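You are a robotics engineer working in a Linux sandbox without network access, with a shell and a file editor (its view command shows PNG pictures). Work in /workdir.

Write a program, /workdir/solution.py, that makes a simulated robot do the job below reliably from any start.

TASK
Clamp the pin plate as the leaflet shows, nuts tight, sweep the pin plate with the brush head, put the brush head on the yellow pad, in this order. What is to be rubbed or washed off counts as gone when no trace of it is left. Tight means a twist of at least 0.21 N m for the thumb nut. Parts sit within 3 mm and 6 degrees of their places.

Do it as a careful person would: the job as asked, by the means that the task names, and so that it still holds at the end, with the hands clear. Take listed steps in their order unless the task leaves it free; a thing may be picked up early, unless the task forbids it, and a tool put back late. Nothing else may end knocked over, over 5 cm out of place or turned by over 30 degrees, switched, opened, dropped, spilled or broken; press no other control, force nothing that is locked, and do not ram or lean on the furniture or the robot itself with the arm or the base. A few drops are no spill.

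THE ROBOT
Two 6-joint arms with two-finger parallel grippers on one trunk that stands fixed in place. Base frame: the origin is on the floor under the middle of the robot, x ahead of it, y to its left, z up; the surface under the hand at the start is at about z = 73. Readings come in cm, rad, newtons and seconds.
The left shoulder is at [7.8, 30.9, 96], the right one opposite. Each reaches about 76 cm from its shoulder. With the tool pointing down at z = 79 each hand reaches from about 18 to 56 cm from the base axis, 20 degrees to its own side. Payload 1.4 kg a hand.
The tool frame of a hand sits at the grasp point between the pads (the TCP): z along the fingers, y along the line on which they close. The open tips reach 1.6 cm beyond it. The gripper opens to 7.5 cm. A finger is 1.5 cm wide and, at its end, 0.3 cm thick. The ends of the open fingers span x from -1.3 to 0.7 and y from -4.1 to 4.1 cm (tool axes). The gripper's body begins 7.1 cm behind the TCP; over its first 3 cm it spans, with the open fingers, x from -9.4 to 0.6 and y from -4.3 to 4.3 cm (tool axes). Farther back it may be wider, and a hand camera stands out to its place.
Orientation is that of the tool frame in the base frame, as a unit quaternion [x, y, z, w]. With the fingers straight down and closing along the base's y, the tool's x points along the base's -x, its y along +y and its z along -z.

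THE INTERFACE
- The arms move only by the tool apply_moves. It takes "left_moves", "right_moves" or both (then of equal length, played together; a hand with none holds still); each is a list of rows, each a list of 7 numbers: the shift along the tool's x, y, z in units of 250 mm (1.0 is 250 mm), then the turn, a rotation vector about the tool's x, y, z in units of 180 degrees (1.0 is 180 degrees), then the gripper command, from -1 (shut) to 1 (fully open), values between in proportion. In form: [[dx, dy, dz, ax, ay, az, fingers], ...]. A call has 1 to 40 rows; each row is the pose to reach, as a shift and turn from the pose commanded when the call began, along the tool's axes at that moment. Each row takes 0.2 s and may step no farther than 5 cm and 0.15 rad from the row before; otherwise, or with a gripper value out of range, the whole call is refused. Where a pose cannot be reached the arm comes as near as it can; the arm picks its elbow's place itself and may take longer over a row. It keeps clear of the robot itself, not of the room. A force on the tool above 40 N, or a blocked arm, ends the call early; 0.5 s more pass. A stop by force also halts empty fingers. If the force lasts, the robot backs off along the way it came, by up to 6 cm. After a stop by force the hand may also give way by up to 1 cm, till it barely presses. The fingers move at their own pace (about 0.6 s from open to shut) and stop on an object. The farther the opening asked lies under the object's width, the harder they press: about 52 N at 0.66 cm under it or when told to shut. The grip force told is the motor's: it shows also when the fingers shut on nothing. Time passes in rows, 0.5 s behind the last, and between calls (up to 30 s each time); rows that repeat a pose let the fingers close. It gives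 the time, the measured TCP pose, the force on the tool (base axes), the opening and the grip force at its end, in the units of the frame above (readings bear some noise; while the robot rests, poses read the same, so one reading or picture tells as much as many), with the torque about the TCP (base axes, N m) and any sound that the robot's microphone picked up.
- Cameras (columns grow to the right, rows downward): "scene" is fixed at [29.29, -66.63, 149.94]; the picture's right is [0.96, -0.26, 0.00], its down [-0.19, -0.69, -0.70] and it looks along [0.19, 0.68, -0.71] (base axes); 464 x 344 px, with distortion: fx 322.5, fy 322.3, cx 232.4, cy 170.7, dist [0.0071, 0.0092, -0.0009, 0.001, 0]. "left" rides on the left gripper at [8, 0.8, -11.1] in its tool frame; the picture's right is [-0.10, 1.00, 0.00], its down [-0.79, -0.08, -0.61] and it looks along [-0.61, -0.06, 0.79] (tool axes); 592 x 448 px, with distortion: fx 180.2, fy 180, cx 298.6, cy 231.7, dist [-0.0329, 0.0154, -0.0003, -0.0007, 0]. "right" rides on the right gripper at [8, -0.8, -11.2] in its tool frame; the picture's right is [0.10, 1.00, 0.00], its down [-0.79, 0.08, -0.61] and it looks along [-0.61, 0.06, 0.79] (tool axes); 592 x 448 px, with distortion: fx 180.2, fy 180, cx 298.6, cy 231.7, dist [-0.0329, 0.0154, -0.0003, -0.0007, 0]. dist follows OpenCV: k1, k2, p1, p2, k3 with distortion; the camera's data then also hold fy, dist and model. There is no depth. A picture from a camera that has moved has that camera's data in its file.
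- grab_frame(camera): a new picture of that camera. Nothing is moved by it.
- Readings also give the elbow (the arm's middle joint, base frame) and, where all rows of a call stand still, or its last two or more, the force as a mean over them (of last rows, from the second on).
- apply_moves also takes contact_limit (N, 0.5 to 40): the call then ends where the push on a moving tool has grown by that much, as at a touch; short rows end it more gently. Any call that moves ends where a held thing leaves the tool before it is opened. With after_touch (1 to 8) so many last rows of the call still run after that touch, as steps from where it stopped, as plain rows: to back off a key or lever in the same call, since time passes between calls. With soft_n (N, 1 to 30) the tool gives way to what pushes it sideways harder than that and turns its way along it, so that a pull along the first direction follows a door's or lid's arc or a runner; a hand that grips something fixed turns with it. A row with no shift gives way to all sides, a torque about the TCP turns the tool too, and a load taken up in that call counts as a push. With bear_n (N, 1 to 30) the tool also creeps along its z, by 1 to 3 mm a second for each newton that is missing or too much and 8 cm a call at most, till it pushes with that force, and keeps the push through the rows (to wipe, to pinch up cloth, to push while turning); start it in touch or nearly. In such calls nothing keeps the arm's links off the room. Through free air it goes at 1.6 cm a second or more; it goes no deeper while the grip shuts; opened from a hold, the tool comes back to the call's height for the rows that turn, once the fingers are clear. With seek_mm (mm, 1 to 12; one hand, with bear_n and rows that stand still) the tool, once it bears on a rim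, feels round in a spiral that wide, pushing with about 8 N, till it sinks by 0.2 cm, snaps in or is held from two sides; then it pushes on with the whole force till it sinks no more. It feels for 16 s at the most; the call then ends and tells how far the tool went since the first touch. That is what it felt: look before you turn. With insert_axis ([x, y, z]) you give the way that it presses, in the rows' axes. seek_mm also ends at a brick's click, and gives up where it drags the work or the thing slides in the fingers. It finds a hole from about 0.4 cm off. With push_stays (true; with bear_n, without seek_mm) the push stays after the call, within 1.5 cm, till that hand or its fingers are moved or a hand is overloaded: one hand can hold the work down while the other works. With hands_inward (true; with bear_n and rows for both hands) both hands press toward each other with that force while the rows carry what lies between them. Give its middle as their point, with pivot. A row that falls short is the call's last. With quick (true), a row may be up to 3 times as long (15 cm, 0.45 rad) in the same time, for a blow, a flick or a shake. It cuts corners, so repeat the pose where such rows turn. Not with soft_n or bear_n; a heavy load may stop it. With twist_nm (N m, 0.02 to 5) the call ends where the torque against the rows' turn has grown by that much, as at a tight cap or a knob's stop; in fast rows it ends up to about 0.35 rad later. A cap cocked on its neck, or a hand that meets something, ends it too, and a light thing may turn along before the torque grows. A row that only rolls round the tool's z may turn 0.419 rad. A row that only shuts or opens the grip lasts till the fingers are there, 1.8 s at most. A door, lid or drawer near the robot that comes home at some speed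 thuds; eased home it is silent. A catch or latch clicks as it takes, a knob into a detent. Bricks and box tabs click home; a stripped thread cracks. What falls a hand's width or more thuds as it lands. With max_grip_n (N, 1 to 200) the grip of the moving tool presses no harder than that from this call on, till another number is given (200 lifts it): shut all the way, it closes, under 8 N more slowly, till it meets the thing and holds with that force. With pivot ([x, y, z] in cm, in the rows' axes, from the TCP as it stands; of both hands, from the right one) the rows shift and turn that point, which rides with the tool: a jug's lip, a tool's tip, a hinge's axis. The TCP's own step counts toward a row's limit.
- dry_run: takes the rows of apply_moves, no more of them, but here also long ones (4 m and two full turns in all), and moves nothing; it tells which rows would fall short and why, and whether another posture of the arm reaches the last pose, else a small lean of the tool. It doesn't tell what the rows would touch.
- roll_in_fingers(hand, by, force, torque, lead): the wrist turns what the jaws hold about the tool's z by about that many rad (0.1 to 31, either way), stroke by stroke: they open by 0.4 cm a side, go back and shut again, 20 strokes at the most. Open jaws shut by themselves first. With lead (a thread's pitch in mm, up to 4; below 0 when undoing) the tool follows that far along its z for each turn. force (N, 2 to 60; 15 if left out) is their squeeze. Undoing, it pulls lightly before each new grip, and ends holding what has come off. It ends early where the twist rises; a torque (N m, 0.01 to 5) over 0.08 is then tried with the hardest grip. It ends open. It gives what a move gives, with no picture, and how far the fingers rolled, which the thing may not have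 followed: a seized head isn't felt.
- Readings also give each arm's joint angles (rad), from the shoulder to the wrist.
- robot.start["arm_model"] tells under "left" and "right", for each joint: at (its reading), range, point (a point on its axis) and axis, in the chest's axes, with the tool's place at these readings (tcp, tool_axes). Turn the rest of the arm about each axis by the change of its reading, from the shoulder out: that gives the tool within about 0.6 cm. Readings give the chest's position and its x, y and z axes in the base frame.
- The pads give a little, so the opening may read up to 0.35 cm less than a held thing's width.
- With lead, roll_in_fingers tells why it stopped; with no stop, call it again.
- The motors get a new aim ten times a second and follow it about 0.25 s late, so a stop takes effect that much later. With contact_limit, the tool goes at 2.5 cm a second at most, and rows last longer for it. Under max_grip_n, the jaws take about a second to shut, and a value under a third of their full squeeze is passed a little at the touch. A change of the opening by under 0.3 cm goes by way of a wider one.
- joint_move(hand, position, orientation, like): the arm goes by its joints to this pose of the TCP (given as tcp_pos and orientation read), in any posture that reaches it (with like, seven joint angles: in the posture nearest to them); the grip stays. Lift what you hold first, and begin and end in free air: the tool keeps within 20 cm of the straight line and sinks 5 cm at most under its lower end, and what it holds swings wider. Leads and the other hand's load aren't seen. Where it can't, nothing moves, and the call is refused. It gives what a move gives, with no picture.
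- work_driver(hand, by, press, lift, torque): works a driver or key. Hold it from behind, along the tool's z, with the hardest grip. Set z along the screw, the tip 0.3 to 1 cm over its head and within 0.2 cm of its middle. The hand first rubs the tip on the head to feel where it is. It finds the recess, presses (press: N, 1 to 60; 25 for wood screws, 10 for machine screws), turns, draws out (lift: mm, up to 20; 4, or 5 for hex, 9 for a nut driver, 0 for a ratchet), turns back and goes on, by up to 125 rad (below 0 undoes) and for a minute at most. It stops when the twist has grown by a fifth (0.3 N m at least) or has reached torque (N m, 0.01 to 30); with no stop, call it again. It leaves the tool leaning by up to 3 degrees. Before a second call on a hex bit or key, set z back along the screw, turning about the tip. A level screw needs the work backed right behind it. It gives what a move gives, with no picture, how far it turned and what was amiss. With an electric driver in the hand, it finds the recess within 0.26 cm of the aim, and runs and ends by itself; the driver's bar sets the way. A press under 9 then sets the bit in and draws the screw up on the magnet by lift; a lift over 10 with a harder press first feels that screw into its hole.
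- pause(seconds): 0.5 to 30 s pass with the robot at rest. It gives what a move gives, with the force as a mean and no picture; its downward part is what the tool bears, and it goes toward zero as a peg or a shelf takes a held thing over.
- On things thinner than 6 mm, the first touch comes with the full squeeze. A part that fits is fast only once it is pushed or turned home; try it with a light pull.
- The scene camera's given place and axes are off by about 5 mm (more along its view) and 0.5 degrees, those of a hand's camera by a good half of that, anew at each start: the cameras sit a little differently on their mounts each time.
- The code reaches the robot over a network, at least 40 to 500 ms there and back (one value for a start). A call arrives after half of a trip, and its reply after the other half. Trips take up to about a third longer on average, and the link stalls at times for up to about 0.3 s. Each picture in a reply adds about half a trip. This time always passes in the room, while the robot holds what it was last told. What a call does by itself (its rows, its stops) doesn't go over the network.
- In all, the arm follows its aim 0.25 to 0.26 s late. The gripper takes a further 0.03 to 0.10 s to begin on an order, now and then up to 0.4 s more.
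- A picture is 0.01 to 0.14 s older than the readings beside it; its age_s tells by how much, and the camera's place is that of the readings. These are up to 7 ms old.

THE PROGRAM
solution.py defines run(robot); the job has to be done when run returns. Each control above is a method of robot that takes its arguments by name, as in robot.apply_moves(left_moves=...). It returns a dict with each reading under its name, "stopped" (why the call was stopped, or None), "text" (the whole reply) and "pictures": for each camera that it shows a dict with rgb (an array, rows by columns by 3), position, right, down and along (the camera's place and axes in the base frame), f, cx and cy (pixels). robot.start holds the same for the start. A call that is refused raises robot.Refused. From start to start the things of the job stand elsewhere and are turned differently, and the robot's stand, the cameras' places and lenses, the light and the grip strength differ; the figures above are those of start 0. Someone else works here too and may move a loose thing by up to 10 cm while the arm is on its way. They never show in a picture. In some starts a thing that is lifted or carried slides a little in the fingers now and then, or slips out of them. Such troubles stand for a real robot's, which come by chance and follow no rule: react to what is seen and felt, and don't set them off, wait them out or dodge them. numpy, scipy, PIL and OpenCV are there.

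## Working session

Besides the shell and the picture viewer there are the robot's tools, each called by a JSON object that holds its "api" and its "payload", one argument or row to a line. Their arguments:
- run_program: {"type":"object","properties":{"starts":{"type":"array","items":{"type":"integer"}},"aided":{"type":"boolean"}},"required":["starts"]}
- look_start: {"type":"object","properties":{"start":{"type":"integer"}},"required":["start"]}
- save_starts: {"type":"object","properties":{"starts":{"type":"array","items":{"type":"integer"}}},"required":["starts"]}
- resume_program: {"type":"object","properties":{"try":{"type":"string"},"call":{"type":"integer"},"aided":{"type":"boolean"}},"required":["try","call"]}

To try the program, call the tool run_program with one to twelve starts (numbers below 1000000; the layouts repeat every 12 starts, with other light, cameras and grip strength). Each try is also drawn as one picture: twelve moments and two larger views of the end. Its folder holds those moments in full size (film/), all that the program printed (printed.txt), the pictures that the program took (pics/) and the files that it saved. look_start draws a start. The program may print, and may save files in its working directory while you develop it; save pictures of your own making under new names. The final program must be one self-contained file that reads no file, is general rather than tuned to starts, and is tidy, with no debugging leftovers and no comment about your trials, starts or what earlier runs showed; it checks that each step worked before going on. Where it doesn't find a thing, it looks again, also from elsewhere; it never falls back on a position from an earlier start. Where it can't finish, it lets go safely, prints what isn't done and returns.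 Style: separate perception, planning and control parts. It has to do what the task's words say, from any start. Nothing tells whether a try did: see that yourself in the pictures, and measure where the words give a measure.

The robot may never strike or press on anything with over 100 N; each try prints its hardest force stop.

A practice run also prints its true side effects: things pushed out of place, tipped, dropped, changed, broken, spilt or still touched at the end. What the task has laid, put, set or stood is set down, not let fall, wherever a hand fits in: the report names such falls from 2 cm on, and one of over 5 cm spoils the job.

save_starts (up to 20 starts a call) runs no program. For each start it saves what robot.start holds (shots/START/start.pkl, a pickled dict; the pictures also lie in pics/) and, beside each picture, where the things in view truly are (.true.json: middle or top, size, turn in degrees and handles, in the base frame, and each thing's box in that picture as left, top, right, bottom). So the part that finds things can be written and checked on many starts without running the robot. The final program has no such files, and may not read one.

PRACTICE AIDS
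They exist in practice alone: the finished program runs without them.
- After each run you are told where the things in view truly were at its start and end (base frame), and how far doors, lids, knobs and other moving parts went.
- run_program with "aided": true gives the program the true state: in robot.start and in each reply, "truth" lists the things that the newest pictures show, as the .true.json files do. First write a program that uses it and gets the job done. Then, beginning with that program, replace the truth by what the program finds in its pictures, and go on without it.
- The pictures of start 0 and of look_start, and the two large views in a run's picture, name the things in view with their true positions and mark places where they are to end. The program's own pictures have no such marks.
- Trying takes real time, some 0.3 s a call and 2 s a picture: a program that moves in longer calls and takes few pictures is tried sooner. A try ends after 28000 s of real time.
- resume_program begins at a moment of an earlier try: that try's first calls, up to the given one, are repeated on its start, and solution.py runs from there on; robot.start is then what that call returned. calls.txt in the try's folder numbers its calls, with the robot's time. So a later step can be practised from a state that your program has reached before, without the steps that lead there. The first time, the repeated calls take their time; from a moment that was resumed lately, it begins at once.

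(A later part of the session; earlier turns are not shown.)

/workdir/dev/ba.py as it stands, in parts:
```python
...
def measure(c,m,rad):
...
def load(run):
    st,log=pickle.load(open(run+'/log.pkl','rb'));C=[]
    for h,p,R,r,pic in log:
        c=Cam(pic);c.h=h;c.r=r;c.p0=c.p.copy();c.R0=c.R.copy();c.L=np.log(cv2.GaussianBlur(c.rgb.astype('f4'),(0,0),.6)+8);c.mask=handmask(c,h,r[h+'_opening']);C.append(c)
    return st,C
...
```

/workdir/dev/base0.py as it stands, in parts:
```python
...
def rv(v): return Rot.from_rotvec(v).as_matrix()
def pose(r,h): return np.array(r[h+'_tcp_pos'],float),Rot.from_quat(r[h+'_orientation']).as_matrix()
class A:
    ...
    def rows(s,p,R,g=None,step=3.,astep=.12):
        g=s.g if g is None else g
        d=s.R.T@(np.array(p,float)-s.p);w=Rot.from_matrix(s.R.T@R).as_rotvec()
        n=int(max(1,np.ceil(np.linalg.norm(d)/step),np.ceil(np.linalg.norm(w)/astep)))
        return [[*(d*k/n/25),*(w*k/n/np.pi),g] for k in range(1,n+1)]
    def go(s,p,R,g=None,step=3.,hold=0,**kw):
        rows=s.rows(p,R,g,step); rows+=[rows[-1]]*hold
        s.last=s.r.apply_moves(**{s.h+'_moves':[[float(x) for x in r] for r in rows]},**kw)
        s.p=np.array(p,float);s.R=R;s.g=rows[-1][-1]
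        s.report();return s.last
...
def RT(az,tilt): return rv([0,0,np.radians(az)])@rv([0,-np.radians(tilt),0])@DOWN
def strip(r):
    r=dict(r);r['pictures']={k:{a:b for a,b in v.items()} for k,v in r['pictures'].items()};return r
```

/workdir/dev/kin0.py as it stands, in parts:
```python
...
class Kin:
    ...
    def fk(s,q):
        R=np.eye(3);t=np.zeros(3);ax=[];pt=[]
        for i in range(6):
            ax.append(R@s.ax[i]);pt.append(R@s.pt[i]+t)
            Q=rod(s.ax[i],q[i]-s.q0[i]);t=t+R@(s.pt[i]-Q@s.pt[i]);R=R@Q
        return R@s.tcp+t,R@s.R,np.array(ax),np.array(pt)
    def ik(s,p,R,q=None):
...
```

```bash
cd /workdir/dev; export OMP_NUM_THREADS=1 OPENBLAS_NUM_THREADS=1; cat > kerr2.py <<'EOF'
from ba import *
from kin0 import Kin,J
np.set_printoptions(precision=2,suppress=True,linewidth=190)
st,C=load('../runs/006_start10');m,poses=pickle.load(open('poses.pkl','rb'))
for h in('right','left'):
    k=Kin(st,h);qp=k.q0;rows=[]
    cs=[c for c in C if c.h==h]
    A=[];b=[]
    for c in cs:
        tp=np.array(c.r[h+'_tcp_pos']);tR=Rot.from_quat(c.r[h+'_orientation']).as_matrix()
        A.append(np.c_[tR,np.eye(3)]);b.append(c.p0-tp)
    x,res,_,_=np.linalg.lstsq(np.vstack(A),np.concatenate(b),rcond=None);print('reported cam',x,np.sqrt(res/90))
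    mp=x[:3];mR=Rot.from_matrix([Rot.from_quat(c.r[h+'_orientation']).as_matrix().T@c.R0 for c in cs]).mean().as_matrix();print(np.round(mR,4).tolist())
    for c,(p,R) in zip(C,poses):
        if c.h!=h: continue
        q=np.array(c.r[h+'_joint angles'])[J];tp,tR,ax,pt=k.fk(q);d=np.sign(q-qp);qp=q
        c.p,c.R=p,R
        if len(measure(c,m,2)['i'])<200: continue
        cp=tp+tR@mp;cR=tR@mR
        Jm=np.r_[np.cross(ax,cp-pt).T,ax.T]
        e=np.r_[p-cp,cv2.Rodrigues(R@cR.T)[0][:,0]]
        mount=np.zeros((6,6));mount[:3,:3]=tR;mount[3:,3:]=tR
        base=np.eye(6);base[:3,3:]=np.cross(np.eye(3),cp-pt[0]).T
        mass=[(1.3,(pt[1]+pt[2])/2,2),(1.2,(pt[2]+pt[3])/2,3),(.4,pt[4],4),(.9,tp-tR@[4.4,0,10],6)]
        tau=np.array([sum(ms*9.81*np.cross(cm-pt[j],[0,0,-1])@ax[j]/100 for ms,cm,n in mass if j<n) for j in range(6)])
        rows.append(dict(e=e,off=Jm,mount=mount,base=base,tau=(Jm*tau)[:,1:],dirn=Jm*d,sg=(Jm*np.tanh(tau/.03))[:,3:],q=q,gain=Jm*(q-k.q0),t=tau,Jm=Jm))
    W=np.array([1,1,1,20,20,20.])
    for use in(['off','mount'],['off','mount','base'],['off','mount','tau'],['off','mount','gain'],['off','mount','tau','dirn'],['off','mount','tau','base'],['off','mount','tau','sg'],['off','mount','tau','base','dirn','gain']):
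        A=np.vstack([np.hstack([r[u] for u in use])*W[:,None] for r in rows]);b=np.concatenate([r['e']*W for r in rows])
        sc=np.concatenate([[.3]*3+[.01]*3 if u in('mount','base') else [.03]*rows[0][u].shape[1] for u in use])
        x=np.linalg.solve(A.T@A+np.diag(.03**2/sc**2),A.T@b);r=(b-A@x).reshape(-1,6)/W
        print(use,'rms',np.round(r[:,:3].std(0)*10,2),'mm',np.degrees(r[:,3:].std(0)))
        i=0
        for u in use:
            n=rows[0][u].shape[1];v=x[i:i+n];i+=n
            print('     ',u,np.r_[v[:3],np.degrees(v[3:])] if u in('mount','base') else np.degrees(v),end='')
        print()
EOF
python3 kerr2.py
```

```text
reported cam [  8.    -0.78 -11.17   0.06  -0.06  -0.06] [0.02]
[[0.0958, -0.7862, -0.6105], [0.9954, 0.0766, 0.0576], [0.0015, -0.6132, 0.7899]]
['off', 'mount'] rms [0.71 0.69 0.75] mm [0.22 0.13 0.17]
      off [ 0.41 -0.21  0.85 -0.91  1.63  0.69]      mount [ 0.15  0.1   0.02 -0.23  0.17 -0.01]
['off', 'mount', 'base'] rms [0.57 0.65 0.56] mm [0.12 0.13 0.15]
      off [ 0.23  0.37  0.37 -0.5   1.17  0.66]      mount [ 0.08  0.08 -0.12 -0.24  0.24  0.01]      base [-0.05 -0.   -0.36 -0.11 -0.74  0.03]
['off', 'mount', 'tau'] rms [0.64 0.68 0.6 ] mm [0.19 0.11 0.16]
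      off [ 0.42 -0.45  0.99 -0.6   1.61  0.68]      mount [ 0.15  0.09  0.18 -0.22 -0.17 -0.  ]      tau [ 0.03 -0.09  0.5   2.3   0.28]
['off', 'mount', 'gain'] rms [0.63 0.67 0.64] mm [0.19 0.1  0.16]
      off [ 0.43 -0.18  0.61 -0.73  1.63  0.63]      mount [ 0.15  0.08  0.13 -0.23 -0.09 -0.  ]      gain [ 0.09  0.01 -0.17 -0.4  -1.11 -0.1 ]
['off', 'mount', 'tau', 'dirn'] rms [0.63 0.65 0.59] mm [0.19 0.1  0.16]
      off [ 0.43 -0.48  1.09 -0.63  1.61  0.68]      mount [ 0.16  0.08  0.17 -0.22 -0.15  0.  ]      tau [ 0.03 -0.11  0.5   2.21  0.28]      dirn [-0.03 -0.02 -0.01 -0.01  0.   -0.03]
['off', 'mount', 'tau', 'base'] rms [0.54 0.58 0.42] mm [0.07 0.11 0.13]
      off [ 0.25 -0.18  1.   -0.2   1.16  0.66]      mount [ 0.1   0.07  0.04 -0.22 -0.05  0.01]      tau [ 0.04 -0.16  0.49  1.89  0.08]      base [ 0.02  0.03 -0.41 -0.1  -0.73  0.03]
['off', 'mount', 'tau', 'sg'] rms [0.6  0.64 0.58] mm [0.19 0.1  0.15]
      off [ 0.42 -0.46  0.89 -0.76  1.62  0.73]      mount [ 0.16  0.09  0.18 -0.23 -0.13  0.  ]      tau [ 0.03 -0.07  0.38  2.67  0.21]      sg [ 0.2  -0.08  6.87]
['off', 'mount', 'tau', 'base', 'dirn', 'gain'] rms [0.47 0.52 0.42] mm [0.07 0.1  0.1 ]
      off [ 0.3  -1.38  2.05  0.    1.15  0.67]      mount [ 0.1   0.06 -0.01 -0.19 -0.03  0.02]      tau [ 0.17 -0.38  0.34  1.29  0.08]      base [ 0.1   0.04 -0.65 -0.09 -0.76  0.03]      dirn [-0.07 -0.    0.02 -0.01 -0.04 -0.03]      gain [ 0.27 -0.77 -0.1  -0.32 -0.18 -0.04]
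reported cam [  8.01   0.78 -11.17  -0.11  -0.11  -0.05] [0.02]
[[-0.0994, -0.786, -0.6102], [0.995, -0.0789, -0.0605], [-0.0006, -0.6132, 0.7899]]
['off', 'mount'] rms [0.7  1.78 1.  ] mm [0.2  0.17 0.15]
      off [-0.48  1.04 -0.89  1.3  -0.    1.21]      mount [-0.06  0.15  0.    0.18  0.18 -0.26]
['off', 'mount', 'base'] rms [0.59 0.79 0.42] mm [0.14 0.14 0.15]
      off [-0.2   0.31  0.66  0.99 -0.44  1.54]      mount [-0.01  0.11  0.01  0.04  0.08 -0.26]      base [ 0.69  0.03 -0.09  0.2  -0.54  0.02]
['off', 'mount', 'tau'] rms [0.6  1.77 0.63] mm [0.2  0.12 0.15]
      off [-0.48  1.72 -2.92  1.28 -0.03  1.2 ]      mount [-0.04  0.16  0.05  0.15  0.2  -0.26]      tau [-0.07  0.37  0.3  -0.35  0.11]
['off', 'mount', 'gain'] rms [0.68 1.11 0.68] mm [0.21 0.17 0.23]
      off [ 0.3   1.34 -1.05  1.34  0.02  1.25]      mount [-0.04  0.14 -0.04  0.21  0.12 -0.25]      gain [-0.82 -0.18  0.33 -0.08 -0.05 -0.09]
['off', 'mount', 'tau', 'dirn'] rms [0.59 1.52 0.61] mm [0.2  0.11 0.16]
      off [-0.45  1.74 -2.93  1.21 -0.03  1.2 ]      mount [-0.06  0.16  0.01  0.14  0.22 -0.26]      tau [-0.07  0.39  0.23 -0.44  0.11]      dirn [-0.14 -0.01 -0.03 -0.03  0.   -0.02]
['off', 'mount', 'tau', 'base'] rms [0.47 0.75 0.3 ] mm [0.06 0.08 0.13]
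      off [-0.21  0.02  0.45  1.37 -0.49  1.5 ]      mount [ 0.02  0.12  0.19  0.03 -0.13 -0.26]      tau [ 0.03 -0.02  0.69  1.51 -0.01]      base [ 0.76 -0.02 -0.23  0.11 -0.8   0.02]
['off', 'mount', 'tau', 'sg'] rms [0.61 1.77 0.63] mm [0.2  0.12 0.15]
      off [-0.48  1.72 -2.95  1.27 -0.03  1.21]      mount [-0.04  0.16  0.05  0.15  0.2  -0.26]      tau [-0.07  0.38  0.29 -0.47  0.08]      sg [0.01 0.02 2.63]
['off', 'mount', 'tau', 'base', 'dirn', 'gain'] rms [0.4  0.68 0.27] mm [0.06 0.06 0.11]
      off [-0.31 -0.06  0.71  1.11 -0.48  1.54]      mount [ 0.01  0.12  0.16  0.02 -0.1  -0.26]      tau [ 0.05 -0.03  0.39 -0.07  0.  ]      base [ 0.79 -0.03 -0.18  0.12 -0.76  0.03]      dirn [-0.07 -0.   -0.01 -0.03 -0.03  0.02]      gain [ 0.14 -0.32 -0.22 -0.32 -0.71 -0.1 ]
```

```bash
cd /workdir/dev; export OMP_NUM_THREADS=1 OPENBLAS_NUM_THREADS=1; cat > fr.py <<'EOF'
from ba import *
from kin0 import Kin,J
np.set_printoptions(precision=2,suppress=True,linewidth=190)
st,log=pickle.load(open('../runs/006_start10/log.pkl','rb'))
for h in('right',):
    k=Kin(st,h);qp=k.q0
    for hh,p,R,r,pic in log:
        if hh!=h: continue
        q=np.array(r[h+'_joint angles'])[J];qc=k.ik(p,R,q);tp,tR,ax,pt=k.fk(q)
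        Jm=np.r_[np.cross(ax,tp-pt).T/100,ax.T];tau=Jm.T@np.r_[r[h+'_force'],r[h+'_moment']]
        print(q-qp,(q-qc)*1000,tau);qp=q
EOF
python3 fr.py
```

```text
[-0.62  0.54 -0.27 -0.28 -0.   -1.37] [-1.68 -6.51  4.87 -4.05  1.06  5.82] [-0.03 -0.41  0.36  0.64  0.04  0.13]
[ 0.74 -0.02 -0.03 -0.16  0.34  1.85] [ -2.4   -4.93   5.29 -11.33  -6.93  -4.14] [-0.07  0.07  0.74  0.77  0.   -0.13]
[-0.18  0.3  -0.64  0.43 -0.27 -0.59] [  0.72  -9.93  16.95 -15.64   5.76   4.19] [ 0.02  0.01  0.03  0.03  0.01 -0.  ]
[ 0.39 -0.03  0.21 -0.04 -0.05 -0.86] [-1.99 -5.6   5.97 -6.94  1.34  8.26] [ 0.28  0.21  0.6   0.67 -0.15  0.12]
[-1.05 -0.44  0.58 -0.34 -0.1   0.01] [-2.69 -6.99  8.07 -9.49  2.51 -3.58] [ 0.29  0.53  0.88  0.56 -0.13  0.08]
[ 0.87  0.08 -0.12  0.05  0.29  1.25] [-0.15 -2.69  1.42 -0.9  -8.13 -1.66] [-0.08  0.15  0.47  0.41 -0.01 -0.06]
[-0.74 -0.49  0.84 -0.54 -0.2  -0.81] [-4.71 -1.27  3.17  3.95  0.64  5.72] [ 0.02  0.03  0.01  0.02 -0.03  0.03]
[ 0.73  0.13 -0.21  0.12  0.28  0.66] [ 0.02 -3.78  4.88 -8.19 -5.53 -3.77] [-0.32  0.09  0.36  0.26  0.12 -0.06]
[ 0.07  0.3  -0.48  0.16 -0.63 -1.39] [-2.21 -3.3   4.62 -6.74  4.7   5.59] [ 0.29  0.26  0.82  0.66 -0.1   0.12]
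[-0.22  0.04  0.14 -0.23  0.13  0.3 ] [-1.5  -0.65 -1.08  2.1  -5.76 -2.07] [-0.17  0.17  0.65  0.51  0.07  0.  ]
[ 0.07 -0.19  0.17 -0.02 -0.14 -0.17] [ 1.06  4.95 -6.57  0.01  7.38 10.99] [-0.06  0.12 -0.37 -0.39  0.05  0.01]
[ 0.06  0.06 -0.    0.04  0.45  0.86] [ 0.8  -5.54  6.97 -7.24 -2.82 -3.63] [ 0.08  0.54  0.88  0.5  -0.08  0.01]
[-0.29  0.13 -0.39  0.18 -0.21 -0.5 ] [ 0.39 -7.93  8.7  -4.85  7.03 10.32] [ 0.61 -0.24 -0.23 -0.1  -0.21  0.06]
[ 0.05  0.16 -0.11  0.41  0.1   0.73] [ -1.42 -12.91  17.85 -17.68  -0.38  -5.45] [ 0.33 -0.16 -0.06  0.04 -0.13  0.04]
[ 0.37  0.03 -0.17  0.25  0.06 -0.82] [-2.03  1.81 -7.13  3.6  -6.53  3.94] [-0.1   0.58  0.9   0.63 -0.05  0.07]
[-0.13 -0.26  0.45 -0.79 -0.12  0.17] [ 1.62  1.5   1.18  5.12  8.66 -4.84] [-0.13 -0.46 -1.06 -0.76  0.01 -0.05]
[-0.01 -0.03  0.09  0.17  0.17  0.56] [-0.48  3.19 -3.09 -0.42 -3.55 -1.42] [-0.14 -0.21  0.18  0.27  0.07 -0.01]
[-0.02 -0.33  0.57 -0.58  0.05 -0.14] [-2.17  2.91 -3.76  7.64 -6.12  8.  ] [-0.    0.32  0.01 -0.12 -0.03  0.02]
[-0.52  0.68 -1.21  1.02 -0.11  0.14] [ 1.19 -3.65  2.95 -3.05  4.59 -2.64] [ 0.26  0.15  0.14  0.07 -0.09  0.05]
[ 0.69 -0.18  0.4  -0.72 -0.03 -0.35] [-0.66 -5.81  8.53 -0.07 -1.04  4.67] [-0.02  0.65  0.91  0.6   0.    0.01]
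[-0.64 -0.55  0.8  -0.08  0.31  0.6 ] [-2.57  2.7   3.01 -8.3  -9.09 -4.91] [ 0.01  0.06  0.13  0.05  0.   -0.  ]
[ 0.72  0.42 -0.78  0.58 -0.49 -1.33] [-1.06 -3.49  0.98 -0.54  2.55  3.41] [-0.05  0.12  0.54  0.51  0.02  0.01]
[-0.46 -0.04  0.16 -0.4   0.06  0.49] [-3.53 -6.14  8.16 -0.57 -6.8  -7.37] [ 0.26  0.38  0.76  0.52 -0.09  0.05]
[ 0.22 -0.06  0.14  0.08 -0.37 -0.76] [ -0.61  -5.72   5.32 -11.47   3.04   9.88] [ 0.1  -0.44 -0.29 -0.06 -0.11 -0.01]
[-0.01  0.17 -0.19  0.36  0.49  0.79] [ 0.52 -2.74 -1.19  0.56 -6.13 -3.73] [-0.02 -0.13  0.45  0.54  0.01  0.02]
[-0.03 -0.09  0.13 -0.32 -0.08 -0.11] [ 0.51  5.17 -6.28  7.47  3.62  8.29] [-0.14 -0.04 -0.12 -0.06  0.04  0.01]
[-0.1  -0.21  0.17  0.22  0.12  0.96] [-0.24  3.76  1.72 -7.86 -2.75  0.17] [ 0.14 -0.32 -0.55 -0.33 -0.07  0.06]
[ 0.33 -0.04  0.22 -0.62  0.   -0.58] [-0.91 -0.6   3.8  -0.02  5.32  7.17] [ 0.48 -0.12 -0.5  -0.34 -0.2   0.06]
[-0.81 -0.06  0.01  0.23  0.39  0.82] [-0.5  -3.86  1.84 -0.87 -7.57 -2.62] [ 0.01  0.44  0.55  0.25 -0.03 -0.04]
[ 0.44  0.66 -1.18  0.63 -0.69 -1.76] [-2.08 -7.92 10.52 -9.45  3.9   3.78] [-0.19 -0.38 -0.38 -0.23  0.05 -0.07]
```

```bash
cd /workdir; cat dev/base0.py > solution.py; cat >> solution.py <<'EOF'
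def run(robot):
    h='right';a=A(robot,h);k=Kin(robot.start,h);log=[]
    a.report=lambda:log.append((tag,a.p.copy(),a.R.copy(),strip(a.last)))
    tag='go';P=np.array([48,-4,86.]);R=RT(30,22)
    a.go(P,R)
    for ax in range(3):
        tag='ax%d'%ax
        for i in [1,2,3,4,5,4,3,2,1,0,-1,-2,-1,0]:
            a.go(P+np.eye(3)[ax]*.1*i,R)
    tag='wait'
    for i in range(3): a.go(P,R,hold=4)
    rng=np.random.default_rng(0)
    for t in range(5):
        T=P+rng.uniform(-2,2,3);tag='settle%d'%t
        a.go(T,R)
        for i in range(5):
            mp,mR=pose(a.last,h)
            print(tag,i,(mp-T)*10,np.degrees(Rot.from_matrix(mR@R.T).as_rotvec()))
            a.go(a.p+T-mp,R@mR.T@a.R)
    pickle.dump((strip(robot.start),log),open('log.pkl','wb'))
EOF
```

```text
(no output)
```

{"api": "run_program", "payload": {
  "starts": [10,4],
  "aided": true
}}

```text
start 10: the program ran to its end; ended at 96 s after 76 calls; force stops 0; side effects: none; picture: runs/007_start10/film.png
truly, at the start (base frame, cm): locating pin middle [54.5, 24.5, 75.6], turned -85.0 degrees; locating pin middle [50.3, 30.7, 75.6], turned 149.0 degrees; rest button middle [62.6, 26.0, 74.2], turned 120.0 degrees; rest button middle [51.3, 42.0, 75.0], turned 167.0 degrees; stop pin middle [44.6, 42.4, 75.7], turned -132.0 degrees; stop pin middle [52.8, 35.1, 75.7], turned 123.0 degrees; pin plate middle [56.5, -24.8, 74.7], turned -90.0 degrees; heel post middle [61.7, -0.7, 75.5], turned 88.0 degrees; buffer sleeve middle [48.1, -33.0, 75.1], turned -24.0 degrees; strap clamp middle [43.1, -20.4, 74.4], turned 90.0 degrees; thick washer middle [37.4, -19.0, 74.8], turned -90.0 degrees; heel post middle [48.7, -29.0, 74.9], turned -3.0 degrees; buffer sleeve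 middle [60.1, -36.2, 75.1], turned 126.0 degrees; strap clamp middle [43.1, -33.1, 74.4], turned -90.0 degrees; thick washer middle [37.4, -24.5, 74.8], turned -90.0 degrees; thumb nut middle [37.4, -30.0, 74.6], turned -90.0 degrees
truly, at the end (base frame, cm): locating pin middle [54.5, 24.5, 75.6], turned -85.0 degrees; locating pin middle [50.3, 30.7, 75.6], turned 149.0 degrees; rest button middle [62.6, 26.0, 74.2], turned 120.0 degrees; rest button middle [51.3, 42.0, 75.0], turned 167.0 degrees; stop pin middle [44.6, 42.4, 75.7], turned -132.0 degrees; stop pin middle [52.8, 35.1, 75.7], turned 123.0 degrees; pin plate middle [56.5, -24.8, 74.7], turned -90.0 degrees; heel post middle [61.7, -0.7, 75.5], turned 88.0 degrees; buffer sleeve middle [48.1, -33.0, 75.1], turned -24.0 degrees; strap clamp middle [43.1, -20.4, 74.4], turned 90.0 degrees; thick washer middle [37.4, -19.0, 74.8], turned -90.0 degrees; heel post middle [48.7, -29.0, 74.9], turned -3.0 degrees; buffer sleeve middle [60.1, -36.2, 75.1], turned 126.0 degrees; strap clamp middle [43.1, -33.1, 74.4], turned -90.0 degrees; thick washer middle [37.4, -24.5, 74.8], turned -90.0 degrees; thumb nut middle [37.4, -30.0, 74.6], turned -90.0 degrees
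settle0 0 [ 0.02 -0.39  2.46] [-0.18 -0.11 -0.41]
settle0 1 [-0.68 -0.59 -1.44] [ 0.07  0.19 -0.23]
settle0 2 [ 0.72  0.91 -0.04] [-0.09 -0.25  0.55]
settle0 3 [ 0.22 -0.29 -0.84] [0.26 0.1  0.16]
settle0 4 [-0.08  0.21 -0.84] [0.17 0.08 0.03]
settle1 0 [ 0.24  0.77 -1.51] [ 0.26  0.24 -0.08]
settle1 1 [0.24 0.87 0.79] [ 0.12 -0.17  0.  ]
settle1 2 [-0.86 -0.53  0.29] [0.06 0.05 0.01]
settle1 3 [-0.46 -0.43  0.29] [-0.03  0.02 -0.12]
settle1 4 [-0.16  0.37  1.19] [ 0.12 -0.17  0.  ]
settle2 0 [ 0.43 -0.08  1.46] [ 0.01 -0.29 -0.51]
settle2 1 [ 0.83  0.02 -0.04] [ 0.25 -0.13 -0.09]
settle2 2 [0.13 0.32 0.76] [-0.1   0.12  0.11]
settle2 3 [-0.17  0.32  0.46] [-0.1   0.12  0.11]
settle2 4 [-1.77 -1.18 -2.94] [-0.3   0.44  0.07]
settle3 0 [-0.6  -0.33  0.89] [-0.11 -0.11 -0.14]
settle3 1 [-0.4   0.17  0.59] [-0.11 -0.11 -0.14]
settle3 2 [-0.2  -0.23  0.59] [-0.03  0.02 -0.12]
settle3 3 [ 0.5   0.37 -0.31] [ 0.2  -0.03  0.03]
settle3 4 [ 0.5   0.37 -0.41] [ 0.2  -0.03  0.03]
settle4 0 [ 1.9   0.16 -1.29] [ 0.15 -0.02 -0.35]
settle4 1 [-1.6  -0.54 -0.19] [-0.14  0.02 -0.17]
settle4 2 [0.4  0.46 2.41] [ 0.06 -0.3  -0.13]
settle4 3 [ 0.6  -0.54  1.21] [ 0.09 -0.06  0.01]
settle4 4 [-1.4  -0.14 -0.59] [0.01 0.15 0.13]

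start 4: the program ran to its end; ended at 63 s after 76 calls; force stops 0; side effects: none; picture: runs/007_start4/film.png
truly, at the start (base frame, cm): locating pin middle [60.5, 11.3, 75.6], turned 172.0 degrees; locating pin middle [65.7, 18.2, 74.8], turned 68.0 degrees; rest button middle [58.5, 15.9, 75.0], turned -71.0 degrees; rest button middle [51.0, 43.3, 75.0], turned -36.0 degrees; stop pin middle [40.9, 42.7, 75.7], turned -35.0 degrees; stop pin middle [59.1, -0.2, 75.7], turned -124.0 degrees; pin plate middle [56.5, -24.8, 74.7], turned -90.0 degrees; heel post middle [48.1, -27.4, 76.3], turned -95.0 degrees; buffer sleeve middle [66.1, -8.7, 74.3], turned 121.0 degrees; strap clamp middle [43.1, -20.4, 74.4], turned 90.0 degrees; thick washer middle [37.4, -19.0, 74.8], turned -90.0 degrees; heel post middle [65.1, -27.1, 75.5], turned -54.0 degrees; buffer sleeve middle [48.8, -39.1, 75.1], turned 120.0 degrees; strap clamp middle [43.1, -33.1, 74.4], turned -90.0 degrees; thick washer middle [37.4, -24.5, 74.8], turned -90.0 degrees; thumb nut middle [37.4, -30.0, 74.6], turned -90.0 degrees
truly, at the end (base frame, cm): locating pin middle [60.5, 11.3, 75.6], turned 172.0 degrees; rest button middle [58.5, 15.9, 75.0], turned -71.0 degrees; rest button middle [51.0, 43.3, 75.0], turned -36.0 degrees; stop pin middle [40.9, 42.7, 75.7], turned -35.0 degrees; stop pin middle [59.1, -0.2, 75.7], turned -124.0 degrees; pin plate middle [56.5, -24.8, 74.7], turned -90.0 degrees; heel post middle [48.1, -27.4, 76.3], turned -95.0 degrees; buffer sleeve middle [66.1, -8.7, 74.3], turned 121.0 degrees; strap clamp middle [43.1, -20.4, 74.4], turned 90.0 degrees; thick washer middle [37.4, -19.0, 74.8], turned -90.0 degrees; heel post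 middle [65.1, -27.1, 75.5], turned -54.0 degrees; buffer sleeve middle [48.8, -39.1, 75.1], turned 120.0 degrees; strap clamp middle [43.1, -33.1, 74.4], turned -90.0 degrees; thick washer middle [37.4, -24.5, 74.8], turned -90.0 degrees; thumb nut middle [37.4, -30.0, 74.6], turned -90.0 degrees; thumb nut middle [60.5, -12.3, 74.6], turned 153.0 degrees
settle0 0 [ 0.52 -0.79  1.66] [-0.08  0.03 -0.49]
settle0 1 [-0.18  0.01 -0.74] [-0.09  0.01  0.21]
settle0 2 [-0.98 -1.39 -3.44] [-0.19  0.12 -0.05]
settle0 3 [2.12 1.21 2.06] [ 0.16 -0.41  0.13]
settle0 4 [-1.68 -0.89 -1.84] [-0.11  0.26 -0.03]
settle1 0 [ 1.14 -0.33 -3.51] [0.31 0.23 0.3 ]
settle1 1 [-0.06  0.87  1.09] [-0.2  -0.02  0.19]
settle1 2 [-0.36  0.37  0.79] [-0.15  0.13 -0.27]
settle1 3 [-1.16 -1.33  0.19] [-0.02 -0.18 -0.5 ]
settle1 4 [1.24 0.37 2.49] [ 0.22 -0.38 -0.23]
settle2 0 [1.13 0.62 0.36] [ 0.1  -0.27 -0.38]
settle2 1 [ 0.13 -0.58 -0.44] [-0.23  0.09  0.19]
settle2 2 [-0.97 -0.38 -0.84] [-0.26  0.2   0.2 ]
settle2 3 [-0.87 -1.28 -1.14] [-0.1   0.12  0.11]
settle2 4 [0.23 0.42 0.76] [ 0.19 -0.17  0.27]
settle3 0 [-1.3  -1.63  0.19] [-0.13  0.14 -0.38]
settle3 1 [ 0.7   0.87 -0.21] [ 0.22 -0.03 -0.08]
settle3 2 [ 0.4   0.17 -0.41] [ 0.18  0.1  -0.1 ]
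settle3 3 [-2.    0.17 -2.41] [-0.12  0.12  0.21]
settle3 4 [ 2.1  -0.03  2.69] [ 0.12 -0.42  0.35]
settle4 0 [-0.1   0.16 -2.69] [-0.07 -0.08 -0.39]
settle4 1 [-0.9  -0.84 -0.39] [-0.22  0.11 -0.51]
settle4 2 [-0.3   0.06  0.21] [0.22 0.07 0.41]
settle4 3 [1.7  1.06 3.31] [ 0.17 -0.18  0.38]
settle4 4 [-0.7  -0.44 -0.99] [-0.23  0.09  0.19]
```

```bash
cd /workdir; ls -l --time-style=full-iso runs/*/solution.py runs/*/printed.txt | tail -8
```

```text
-rw-r--r-- 1 agent agent 3172 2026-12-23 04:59:55.745381681 +0000 runs/004_start9/printed.txt
-rw-r--r-- 1 agent agent 1835 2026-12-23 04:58:45.298051544 +0000 runs/004_start9/solution.py
-rw-r--r-- 1 agent agent 7007 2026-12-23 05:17:31.352770120 +0000 runs/006_start10/printed.txt
-rw-r--r-- 1 agent agent 3594 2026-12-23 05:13:03.283483602 +0000 runs/006_start10/solution.py
-rw-r--r-- 1 agent agent 1229 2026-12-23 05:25:34.763557372 +0000 runs/007_start10/printed.txt
-rw-r--r-- 1 agent agent 3438 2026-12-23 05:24:27.073917957 +0000 runs/007_start10/solution.py
-rw-r--r-- 1 agent agent 1229 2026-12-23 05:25:16.943721997 +0000 runs/007_start4/printed.txt
-rw-r--r-- 1 agent agent 3438 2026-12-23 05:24:26.698018938 +0000 runs/007_start4/solution.py
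```

```bash
cd /workdir/dev; export OMP_NUM_THREADS=1 OPENBLAS_NUM_THREADS=1; cat > fr2.py <<'EOF'
from ba import *
from kin0 import Kin,J
np.set_printoptions(precision=1,suppress=True,linewidth=190)
for run in('007_start4',):
    st,log=pickle.load(open(f'../runs/{run}/log.pkl','rb'));h='right'
    k=Kin(st,h)
    for tag,p,R,r in log[:58]:
        q=np.array(r[h+'_joint angles'])[J];qc=k.ik(p,R,q)
        mp=np.array(r[h+'_tcp_pos']);mR=Rot.from_quat(r[h+'_orientation']).as_matrix();qm=k.ik(mp,mR,q)
        if tag=='go':q0=q
        print(tag,(p-log[0][1])*10,(mp-log[0][1])*10,'qc',(qc-q0)*1000,'q',(q-q0)*1000,r[h+'_force'])
EOF
python3 fr2.py
```

```text
go [0. 0. 0.] [0.2 0.6 2. ] qc [ -1.3  -2.   14.4 -15.5  -2.2  -8.2] q [0. 0. 0. 0. 0. 0.] [-3.5, -1.8, 0.1]
ax0 [1. 0. 0.] [0.2 0.2 0.9] qc [ -2.4   1.6   8.1 -12.9  -2.6  -9.3] q [0. 4. 0. 0. 0. 0.] [-0.6, -1.3, -0.2]
ax0 [2. 0. 0.] [ 1.6 -0.4  0.6] qc [ -3.6   5.3   1.8 -10.3  -3.  -10.3] q [-4.  7. -3. -2.  0. -1.] [-1.6, -0.4, -0.7]
ax0 [3. 0. 0.] [ 1.7 -0.4  0.6] qc [ -4.6   8.9  -4.6  -7.6  -3.4 -11.3] q [-4.  7. -3. -2.  0. -1.] [-2.8, -0.4, 0.4]
ax0 [4. 0. 0.] [ 3.8 -0.3  1.5] qc [ -5.8  12.6 -10.9  -4.9  -3.8 -12.3] q [ -5.   9. -12.  -2.   0.  -3.] [-1.8, -0.9, -0.6]
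ax0 [5. 0. 0.] [ 4.9 -0.1  0.8] qc [ -6.9  16.3 -17.4  -2.2  -4.2 -13.3] q [ -7.  14. -17.   0.   0.  -5.] [-1.9, -1.7, 0.0]
ax0 [4. 0. 0.] [ 4.2 -0.4  0.3] qc [ -5.8  12.7 -11.1  -4.8  -3.8 -12.3] q [ -7.  14. -16.   0.   0.  -5.] [1.9, 1.1, -1.0]
ax0 [3. 0. 0.] [ 1.8 -1.6 -1.9] qc [ -4.7   8.9  -4.6  -7.6  -3.4 -11.3] q [-5. 11. -3. -2.  0. -5.] [2.1, 1.5, -0.3]
ax0 [2. 0. 0.] [ 1.7 -1.6 -1.9] qc [ -3.6   5.3   1.8 -10.3  -3.  -10.3] q [-5. 11. -3. -2.  0. -5.] [2.5, 1.6, -0.5]
ax0 [1. 0. 0.] [ 0.1 -1.4 -1.9] qc [ -2.4   1.6   8.1 -12.9  -2.6  -9.3] q [-4.  7.  4. -4.  0. -5.] [2.3, 0.6, -0.1]
ax0 [0. 0. 0.] [-0.4 -1.5 -1.7] qc [ -1.3  -2.   14.4 -15.5  -2.2  -8.2] q [-4.  4.  7. -5.  0. -5.] [2.3, 1.1, -0.3]
ax0 [-1.  0.  0.] [-1.1 -1.7 -1.8] qc [ -0.2  -5.6  20.6 -18.2  -1.8  -7.2] q [-4.  2. 14. -9.  0. -5.] [2.2, 0.9, 0.0]
ax0 [-2.  0.  0.] [-2.1 -1.8 -1.6] qc [  0.9  -9.2  26.8 -20.7  -1.3  -6.2] q [ -2.  -3.  21. -12.   0.  -5.] [1.4, 0.2, 0.2]
ax0 [-1.  0.  0.] [-1.3 -1.3 -1.2] qc [ -0.2  -5.6  20.5 -18.   -1.8  -7.2] q [ -2.  -1.  18. -12.   0.  -5.] [-1.3, -0.6, -0.6]
ax0 [0. 0. 0.] [ 0.4 -0.4  0.7] qc [ -1.3  -2.   14.3 -15.5  -2.2  -8.2] q [ -2.  -1.  11. -12.   0.  -5.] [-1.5, -1.3, 0.3]
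ax1 [0. 1. 0.] [0.4 0.6 0.9] qc [  0.5   0.3  10.4 -13.9  -1.5  -6.6] q [  0.  -1.   9. -12.   0.  -3.] [-1.6, -0.7, 0.5]
ax1 [0. 2. 0.] [0.4 1.8 0.7] qc [  2.3   2.5   6.5 -12.2  -0.8  -4.9] q [  2.   2.   5. -12.   0.  -3.] [-2.1, -0.9, 0.7]
ax1 [0. 3. 0.] [0.6 3.5 0.9] qc [  4.    4.8   2.5 -10.5  -0.2  -3.2] q [  3.   4.   0. -11.   0.  -3.] [-2.3, -1.7, 0.4]
ax1 [0. 4. 0.] [1.  4.9 1.1] qc [ 5.8  7.2 -1.5 -8.7  0.5 -1.6] q [ 7.  7. -7. -7.  0. -3.] [-1.7, -1.0, -0.2]
ax1 [0. 5. 0.] [1.  5.6 1.4] qc [ 7.6  9.5 -5.6 -7.   1.2  0.1] q [  7.  11. -12.  -5.   0.  -1.] [-2.3, -2.0, -1.1]
ax1 [0. 4. 0.] [1.1 5.5 1.7] qc [ 5.8  7.1 -1.4 -8.8  0.5 -1.6] q [  7.   9. -12.  -5.   0.  -3.] [-0.5, -0.3, 0.3]
ax1 [0. 3. 0.] [1.7 3.7 1.2] qc [  4.    4.8   2.5 -10.5  -0.2  -3.2] q [  3.   9. -10.  -4.   0.  -3.] [-0.1, 1.1, 0.4]
ax1 [0. 2. 0.] [-0.8  1.7 -1.5] qc [  2.3   2.5   6.5 -12.2  -0.8  -4.9] q [ 2.  9.  2. -4.  0. -3.] [1.1, 1.5, 0.6]
ax1 [0. 1. 0.] [-0.9  0.8 -2.4] qc [  0.5   0.3  10.4 -13.9  -1.5  -6.6] q [ 2.  7.  5. -7.  0. -3.] [1.8, 0.7, 0.3]
ax1 [0. 0. 0.] [-1.  -1.1 -1.9] qc [ -1.3  -2.   14.4 -15.5  -2.2  -8.2] q [-2.  4. 11. -7.  0. -3.] [2.7, 0.4, 0.0]
ax1 [ 0. -1.  0.] [-1.2 -1.9 -1.7] qc [ -3.1  -4.2  18.2 -17.2  -2.9  -9.9] q [-4.  0. 16. -9.  0. -3.] [1.1, 1.7, 0.4]
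ax1 [ 0. -2.  0.] [-0.6 -3.5 -2.2] qc [ -4.9  -6.5  22.1 -18.8  -3.5 -11.6] q [ -7.   0.  18. -12.  -2.  -5.] [1.1, 0.5, 0.6]
ax1 [ 0. -1.  0.] [-0.8 -2.6 -2.2] qc [ -3.1  -4.2  18.2 -17.2  -2.9  -9.9] q [ -5.   0.  18. -11.  -2.  -5.] [-0.5, -0.2, -0.4]
ax1 [0. 0. 0.] [ 0.5 -0.7 -0.3] qc [ -1.3  -2.   14.3 -15.5  -2.2  -8.2] q [ -4.   0.  11. -11.   0.  -5.] [-0.8, 0.0, -1.4]
ax2 [0. 0. 1.] [ 1.5 -0.3  1. ] qc [ -1.3  -2.9  11.8 -12.1  -2.2  -8.2] q [ -4.   0.   5. -11.  -2.  -5.] [-0.1, 0.2, 0.5]
ax2 [0. 0. 2.] [ 0.4 -0.5  1.2] qc [-1.3 -3.8  9.4 -8.7 -2.2 -8.2] q [-2. -1.  7. -7. -2. -5.] [2.7, 1.5, 0.5]
ax2 [0. 0. 3.] [ 0.5 -0.8  1.4] qc [-1.3 -4.8  7.  -5.4 -2.2 -8.2] q [-4.  0.  5. -5. -2. -5.] [-0.1, -0.7, 0.4]
ax2 [0. 0. 4.] [ 0.5 -0.7  2.2] qc [-1.3 -5.7  4.5 -2.  -2.2 -8.2] q [-4. -1.  2. -2. -2. -5.] [-0.9, -1.1, -0.5]
ax2 [0. 0. 5.] [ 1.  -0.5  3.9] qc [-1.3 -6.6  1.9  1.5 -2.2 -8.2] q [-4. -1. -3.  3. -2. -5.] [0.2, -0.1, -1.0]
ax2 [0. 0. 4.] [ 1.  -0.5  3.5] qc [-1.3 -5.7  4.5 -2.  -2.2 -8.2] q [-4. -1. -3.  3. -2. -5.] [-0.4, -0.1, 0.0]
ax2 [0. 0. 3.] [ 0.8 -0.2  3.4] qc [-1.3 -4.8  7.  -5.4 -2.2 -8.2] q [-2.  0. -3.  2. -2. -5.] [0.8, 0.7, -1.1]
ax2 [0. 0. 2.] [-0.4 -0.8  1.7] qc [-1.3 -3.9  9.5 -8.8 -2.2 -8.2] q [-2. -1.  5.  0. -2. -5.] [0.7, 1.1, -0.1]
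ax2 [0. 0. 1.] [-0.6 -0.8  0.5] qc [ -1.3  -2.9  11.8 -12.   -2.2  -8.2] q [-2. -1.  9. -5. -2. -5.] [0.1, 1.1, 0.7]
ax2 [0. 0. 0.] [ 0.  -1.   0.2] qc [ -1.3  -2.   14.4 -15.5  -2.2  -8.2] q [-4.  0.  9. -7. -2. -5.] [-0.8, -0.4, 0.2]
ax2 [ 0.  0. -1.] [-0.1 -0.8  0.1] qc [ -1.3  -1.   16.8 -18.9  -2.2  -8.2] q [-2.  0.  9. -9. -2. -5.] [1.0, 0.0, 0.4]
ax2 [ 0.  0. -2.] [-0.3 -0.1 -0.9] qc [ -1.3  -0.1  19.1 -22.3  -2.2  -8.2] q [ -2.   0.  12. -12.  -2.  -5.] [-1.1, -0.9, 1.3]
ax2 [ 0.  0. -1.] [-0.8 -0.8 -1.3] qc [ -1.3  -1.   16.7 -18.8  -2.2  -8.2] q [ -2.   0.  16. -12.  -2.  -5.] [0.5, -0.5, 0.0]
ax2 [0. 0. 0.] [-0.7 -0.6 -1. ] qc [ -1.3  -2.   14.3 -15.5  -2.2  -8.2] q [ -2.   0.  14. -12.  -2.  -5.] [-0.1, -0.3, 0.0]
wait [0. 0. 0.] [-0.7 -0.6 -0.9] qc [ -1.3  -2.   14.3 -15.5  -2.2  -8.2] q [ -2.   0.  14. -12.  -2.  -5.] [-1.0, 0.0, 0.5]
wait [0. 0. 0.] [-0.6 -0.5 -0.9] qc [ -1.3  -2.   14.3 -15.5  -2.2  -8.2] q [ -2.   0.  14. -12.  -2.  -5.] [-0.8, -0.9, 0.1]
wait [0. 0. 0.] [-0.6 -0.5 -0.8] qc [ -1.3  -2.   14.3 -15.5  -2.2  -8.2] q [ -2.   0.  14. -12.  -2.  -5.] [0.0, -0.5, 0.4]
settle0 [  5.5  -9.2 -18.4] [  6.  -10.  -16.7] qc [-24.   17.3  55.9 -76.5 -10.7 -29.2] q [-25.  16.  49. -68.  -7. -22.] [0.3, -0.4, 0.8]
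settle0 [  5.   -8.4 -20. ] [  5.3  -9.2 -19.1] qc [-22.7  18.   61.9 -84.4 -14.2 -35.7] q [-23.  19.  54. -75.  -9. -31.] [-0.1, -0.5, 1.3]
settle0 [  5.1  -8.4 -19.3] [  4.5 -10.6 -21.8] qc [-23.2  16.9  61.  -83.4 -14.3 -32.3] q [-25.  18.  68. -86.  -9. -29.] [-1.5, -1.2, 0.5]
settle0 [  6.1  -7.  -15.8] [  7.6  -8.  -16.3] qc [-22.4  15.9  49.2 -74.1 -16.  -31.7] q [-23.  18.  49. -77.  -9. -29.] [-0.3, -0.9, -0.3]
settle0 [  4.   -8.2 -17.9] [  3.8 -10.1 -20.2] qc [-22.7  15.4  57.1 -73.8 -16.4 -29.5] q [-23.  16.  65. -81. -11. -29.] [2.0, 0.9, 0.2]
settle0 [  5.7  -7.4 -16.1] [  6.6  -8.4 -16.8] qc [-22.7  16.5  48.5 -71.2 -16.  -30.1] q [-23.  18.  51. -75. -11. -29.] [-0.8, -0.7, -0.2]
settle1 [-19.3  12.5  16.5] [-18.2  12.2  13. ] qc [ 43.7 -56.2  39.6  14.3  14.7  33.5] q [ 40. -50.  44.   3.   3.  25.] [-0.3, -1.2, -0.8]
settle1 [-20.5  12.9  20. ] [-19.4  13.4  17.6] qc [ 48.4 -62.2  35.6  24.3  24.7  40.2] q [ 47. -54.  30.  24.  17.  30.] [0.7, -0.1, -0.4]
settle1 [-20.4  12.   18.9] [-19.7  12.9  17.3] qc [ 45.8 -64.8  44.7  16.2  22.1  42. ] q [ 45. -54.  32.  24.  19.  41.] [1.3, 1.5, -0.8]
settle1 [-20.1  11.6  18.1] [-20.5  11.2  16.7] qc [ 44.2 -67.2  52.5   7.2  18.9  36.5] q [ 43. -64.  54.   7.  19.  39.] [1.1, 2.0, 0.5]
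settle1 [-18.9  13.   18. ] [-18.1  12.9  19. ] qc [ 43.9 -57.6  36.7  15.6  13.6  28.9] q [ 43. -61.  37.  14.  17.  35.] [-2.7, -2.7, 0.0]
settle1 [-20.1  12.6  15.5] [-19.1  12.6  16.5] qc [ 44.4 -53.5  38.3  17.3  11.7  25.8] q [ 43. -56.  38.  15.  15.  34.] [0.9, 0.5, 1.1]
```

```bash
cd /workdir; cat dev/base0.py > solution.py; cat >> solution.py <<'EOF'
def run(robot):
    h='right';a=A(robot,h);k=Kin(robot.start,h);log=[]
    a.report=lambda:None
    P=np.array([48,-4,88.])
    def path(ps,**kw):
        rows=[[*(a.R.T@(p-a.p)/25),*(Rot.from_matrix(a.R.T@R).as_rotvec()/np.pi),1.] for p,R in ps]
        a.last=robot.apply_moves(right_moves=[[float(x) for x in r] for r in rows],**kw);a.p,a.R=ps[-1]
    def err(T,R):
        mp,mR=pose(a.last,h);return np.r_[(mp-T)*10,np.degrees(Rot.from_matrix(mR@R.T).as_rotvec())]
    rng=np.random.default_rng(0);res={}
    def dith(T,R,amps,sg=np.array([.6,1,-1,1.3,1.3,1.3])):
        q=k.ik(T,R);return [k.fk(q+sg*x*1e-3)[:2] for x in amps]+[(T,R)]
    up=np.array([0,0,1.])
    for t in range(7):
        T=P+rng.uniform(-3,3,3);R=RT(rng.uniform(10,45),rng.uniform(25,35))
        def rec(n): res.setdefault(n,[]).append(err(T,R))
        def away(): a.go(T+rng.uniform(-3,1,3),RT(rng.uniform(10,45),30))
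        a.go(T+2*up,R);path([(T+up*z,R) for z in(1.2,.6,.2,0)]);rec('plain')
        path([(T,R)]*3);rec('plain+wait')
        e=err(T,R);T2=T-e[:3]/10;R2=rv(-np.radians(e[3:]))@R
        path([(T2+up*z,R2) for z in(1,2,2,1.2,.6,.2,0)]);rec('rehearse')
        away();a.go(T,R);path(dith(T,R,[12,-10,8,-6,4,-2]));rec('d6')
        away();a.go(T,R);path(dith(T,R,[12,-11,10,-9,8,-7,6,-5,4,-3,2]));rec('d11')
        away();a.go(T,R);path(dith(T,R,[8,8,-6,-6,5,5,-4,-4,3,3,-2,-2]));rec('d12slow')
        path(dith(T+.1*up*0,R,[5,-5,4,-4,3,-3,2,-2]));rec('d8small')
        away();a.go(T,R)
        for i in range(4):
            e=err(T,R)*.5;path([(a.p-e[:3]/10,rv(-np.radians(e[3:]))@a.R)]);rec('half%d'%i)
    for n,v in res.items(): print(n,'mean',np.mean(v,0),'sd',np.std(v,0))
EOF
```

```text
(no output)
```

{"api": "run_program", "payload": {
  "starts": [4,5],
  "aided": true
}}

```text
start 4: the program ran to its end; ended at 201 s after 140 calls; force stops 0; side effects: none; picture: runs/008_start4/film.png
truly, at the start (base frame, cm): locating pin middle [60.5, 11.3, 75.6], turned 172.0 degrees; locating pin middle [65.7, 18.2, 74.8], turned 68.0 degrees; rest button middle [58.5, 15.9, 75.0], turned -71.0 degrees; rest button middle [51.0, 43.3, 75.0], turned -36.0 degrees; stop pin middle [40.9, 42.7, 75.7], turned -35.0 degrees; stop pin middle [59.1, -0.2, 75.7], turned -124.0 degrees; pin plate middle [56.5, -24.8, 74.7], turned -90.0 degrees; heel post middle [48.1, -27.4, 76.3], turned -95.0 degrees; buffer sleeve middle [66.1, -8.7, 74.3], turned 121.0 degrees; strap clamp middle [43.1, -20.4, 74.4], turned 90.0 degrees; thick washer middle [37.4, -19.0, 74.8], turned -90.0 degrees; heel post middle [65.1, -27.1, 75.5], turned -54.0 degrees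; buffer sleeve middle [48.8, -39.1, 75.1], turned 120.0 degrees; strap clamp middle [43.1, -33.1, 74.4], turned -90.0 degrees; thick washer middle [37.4, -24.5, 74.8], turned -90.0 degrees; thumb nut middle [37.4, -30.0, 74.6], turned -90.0 degrees
truly, at the end (base frame, cm): locating pin middle [60.5, 11.3, 75.6], turned 172.0 degrees; locating pin middle [65.7, 18.2, 74.8], turned 68.0 degrees; rest button middle [58.5, 15.9, 75.0], turned -71.0 degrees; rest button middle [51.0, 43.3, 75.0], turned -36.0 degrees; stop pin middle [40.9, 42.7, 75.7], turned -35.0 degrees; stop pin middle [59.1, -0.2, 75.7], turned -124.0 degrees; pin plate middle [56.5, -24.8, 74.7], turned -90.0 degrees; heel post middle [48.1, -27.4, 76.3], turned -95.0 degrees; buffer sleeve middle [66.1, -8.7, 74.3], turned 121.0 degrees; strap clamp middle [43.1, -20.4, 74.4], turned 90.0 degrees; thick washer middle [37.4, -19.0, 74.8], turned -90.0 degrees; heel post middle [65.1, -27.1, 75.5], turned -54.0 degrees; buffer sleeve middle [48.8, -39.1, 75.1], turned 120.0 degrees; strap clamp middle [43.1, -33.1, 74.4], turned -90.0 degrees; thick washer middle [37.4, -24.5, 74.8], turned -90.0 degrees; thumb nut middle [37.4, -30.0, 74.6], turned -90.0 degrees
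plain mean [-0.28 -0.66  1.57  0.01  0.05 -0.2 ] sd [0.61 0.57 0.25 0.11 0.13 0.34]
plain+wait mean [-0.34 -0.67  1.5   0.    0.06 -0.19] sd [0.59 0.6  0.24 0.11 0.11 0.34]
rehearse mean [-0.11  0.28  0.17 -0.    0.02 -0.03] sd [0.71 0.5  0.46 0.14 0.11 0.15]
d6 mean [-0.32 -0.26  0.03  0.04  0.04 -0.07] sd [0.62 0.56 0.73 0.08 0.1  0.11]
d11 mean [-0.02 -0.07  0.18 -0.03  0.12  0.  ] sd [0.57 0.66 0.62 0.08 0.15 0.09]
d12slow mean [ 0.35 -0.03  0.24  0.12  0.   -0.08] sd [0.44 0.37 0.21 0.1  0.16 0.07]
d8small mean [ 0.18 -0.14 -0.22  0.03  0.07 -0.07] sd [0.37 0.32 0.66 0.07 0.14 0.08]
half0 mean [ 0.35  0.04  0.16  0.02 -0.04 -0.13] sd [0.25 0.28 0.67 0.03 0.15 0.35]
half1 mean [0.16 0.03 0.11 0.1  0.06 0.05] sd [0.27 0.35 0.46 0.14 0.11 0.24]
half2 mean [-0.48 -0.09 -0.26 -0.01  0.05 -0.07] sd [0.64 0.52 1.07 0.08 0.19 0.24]
half3 mean [ 0.13  0.04  0.58 -0.01 -0.08 -0.03] sd [0.52 0.62 1.1  0.05 0.2  0.25]

start 5: the program ran to its end; ended at 205 s after 140 calls; force stops 0; side effects: none; picture: runs/008_start5/film.png
truly, at the start (base frame, cm): locating pin middle [52.2, 29.3, 74.5], turned 93.0 degrees; locating pin middle [48.5, 20.4, 75.6], turned -111.0 degrees; rest button middle [65.1, 19.9, 74.2], turned -45.0 degrees; rest button middle [59.1, 15.7, 75.0], turned 88.0 degrees; stop pin middle [59.3, 7.0, 75.7], turned -1.0 degrees; stop pin middle [64.8, 5.4, 74.9], turned -14.0 degrees; pin plate middle [56.5, -24.8, 74.7], turned -90.0 degrees; heel post middle [49.0, -19.0, 76.4], turned -90.0 degrees; buffer sleeve middle [47.7, -32.6, 75.1], turned -132.0 degrees; strap clamp middle [43.1, -20.4, 74.4], turned 90.0 degrees; thick washer middle [37.4, -19.0, 74.8], turned -90.0 degrees; heel post middle [50.0, -29.2, 74.9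], turned 177.0 degrees; buffer sleeve middle [58.3, -35.3, 75.1], turned 13.0 degrees; strap clamp middle [64.0, -34.2, 73.6], turned -93.0 degrees; thick washer middle [37.4, -24.5, 74.8], turned -90.0 degrees; thumb nut middle [37.4, -30.0, 74.6], turned -90.0 degrees
truly, at the end (base frame, cm): locating pin middle [52.2, 29.3, 74.5], turned 93.0 degrees; locating pin middle [48.5, 20.4, 75.6], turned -111.0 degrees; rest button middle [65.1, 19.9, 74.2], turned -45.0 degrees; rest button middle [59.1, 15.7, 75.0], turned 88.0 degrees; stop pin middle [59.3, 7.0, 75.7], turned -1.0 degrees; stop pin middle [64.8, 5.4, 74.9], turned -14.0 degrees; pin plate middle [56.5, -24.8, 74.7], turned -90.0 degrees; heel post middle [49.0, -19.0, 76.4], turned -90.0 degrees; buffer sleeve middle [47.7, -32.6, 75.1], turned -132.0 degrees; strap clamp middle [43.1, -20.4, 74.4], turned 90.0 degrees; thick washer middle [37.4, -19.0, 74.8], turned -90.0 degrees; heel post middle [50.0, -29.2, 74.9], turned 177.0 degrees; buffer sleeve middle [58.3, -35.3, 75.1], turned 13.0 degrees; strap clamp middle [64.0, -34.2, 73.6], turned -93.0 degrees; thick washer middle [37.4, -24.5, 74.8], turned -90.0 degrees; thumb nut middle [37.4, -30.0, 74.6], turned -90.0 degrees
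plain mean [-0.57 -0.66  1.06 -0.11  0.13 -0.25] sd [0.32 0.63 0.38 0.13 0.18 0.31]
plain+wait mean [-0.64 -0.7   0.93 -0.13  0.14 -0.26] sd [0.32 0.57 0.38 0.13 0.18 0.31]
rehearse mean [-0.05  0.13 -0.07  0.01 -0.01  0.04] sd [0.2  0.33 0.75 0.17 0.09 0.19]
d6 mean [ 0.16 -0.03 -0.26  0.01  0.04 -0.04] sd [0.51 0.41 0.99 0.12 0.11 0.06]
d11 mean [ 0.05 -0.06 -0.57 -0.03  0.08 -0.05] sd [0.58 0.33 0.68 0.13 0.12 0.09]
d12slow mean [ 0.25 -0.07 -0.23 -0.1  -0.07 -0.05] sd [0.29 0.41 0.37 0.1  0.14 0.07]
d8small mean [-0.04 -0.5  -0.52 -0.15 -0.02 -0.1 ] sd [0.37 0.41 0.59 0.06 0.14 0.09]
half0 mean [ 0.18 -0.02  0.24 -0.04 -0.05 -0.03] sd [0.55 0.39 0.74 0.15 0.15 0.31]
half1 mean [ 0.41  0.04  0.47 -0.01 -0.12 -0.01] sd [0.55 0.48 0.9  0.13 0.17 0.2 ]
half2 mean [-0.01  0.16 -0.19 -0.03 -0.01 -0.06] sd [0.42 0.35 0.72 0.11 0.09 0.17]
half3 mean [-0.54 -0.37 -0.8  -0.05  0.1  -0.05] sd [0.36 0.43 0.38 0.14 0.12 0.18]
```

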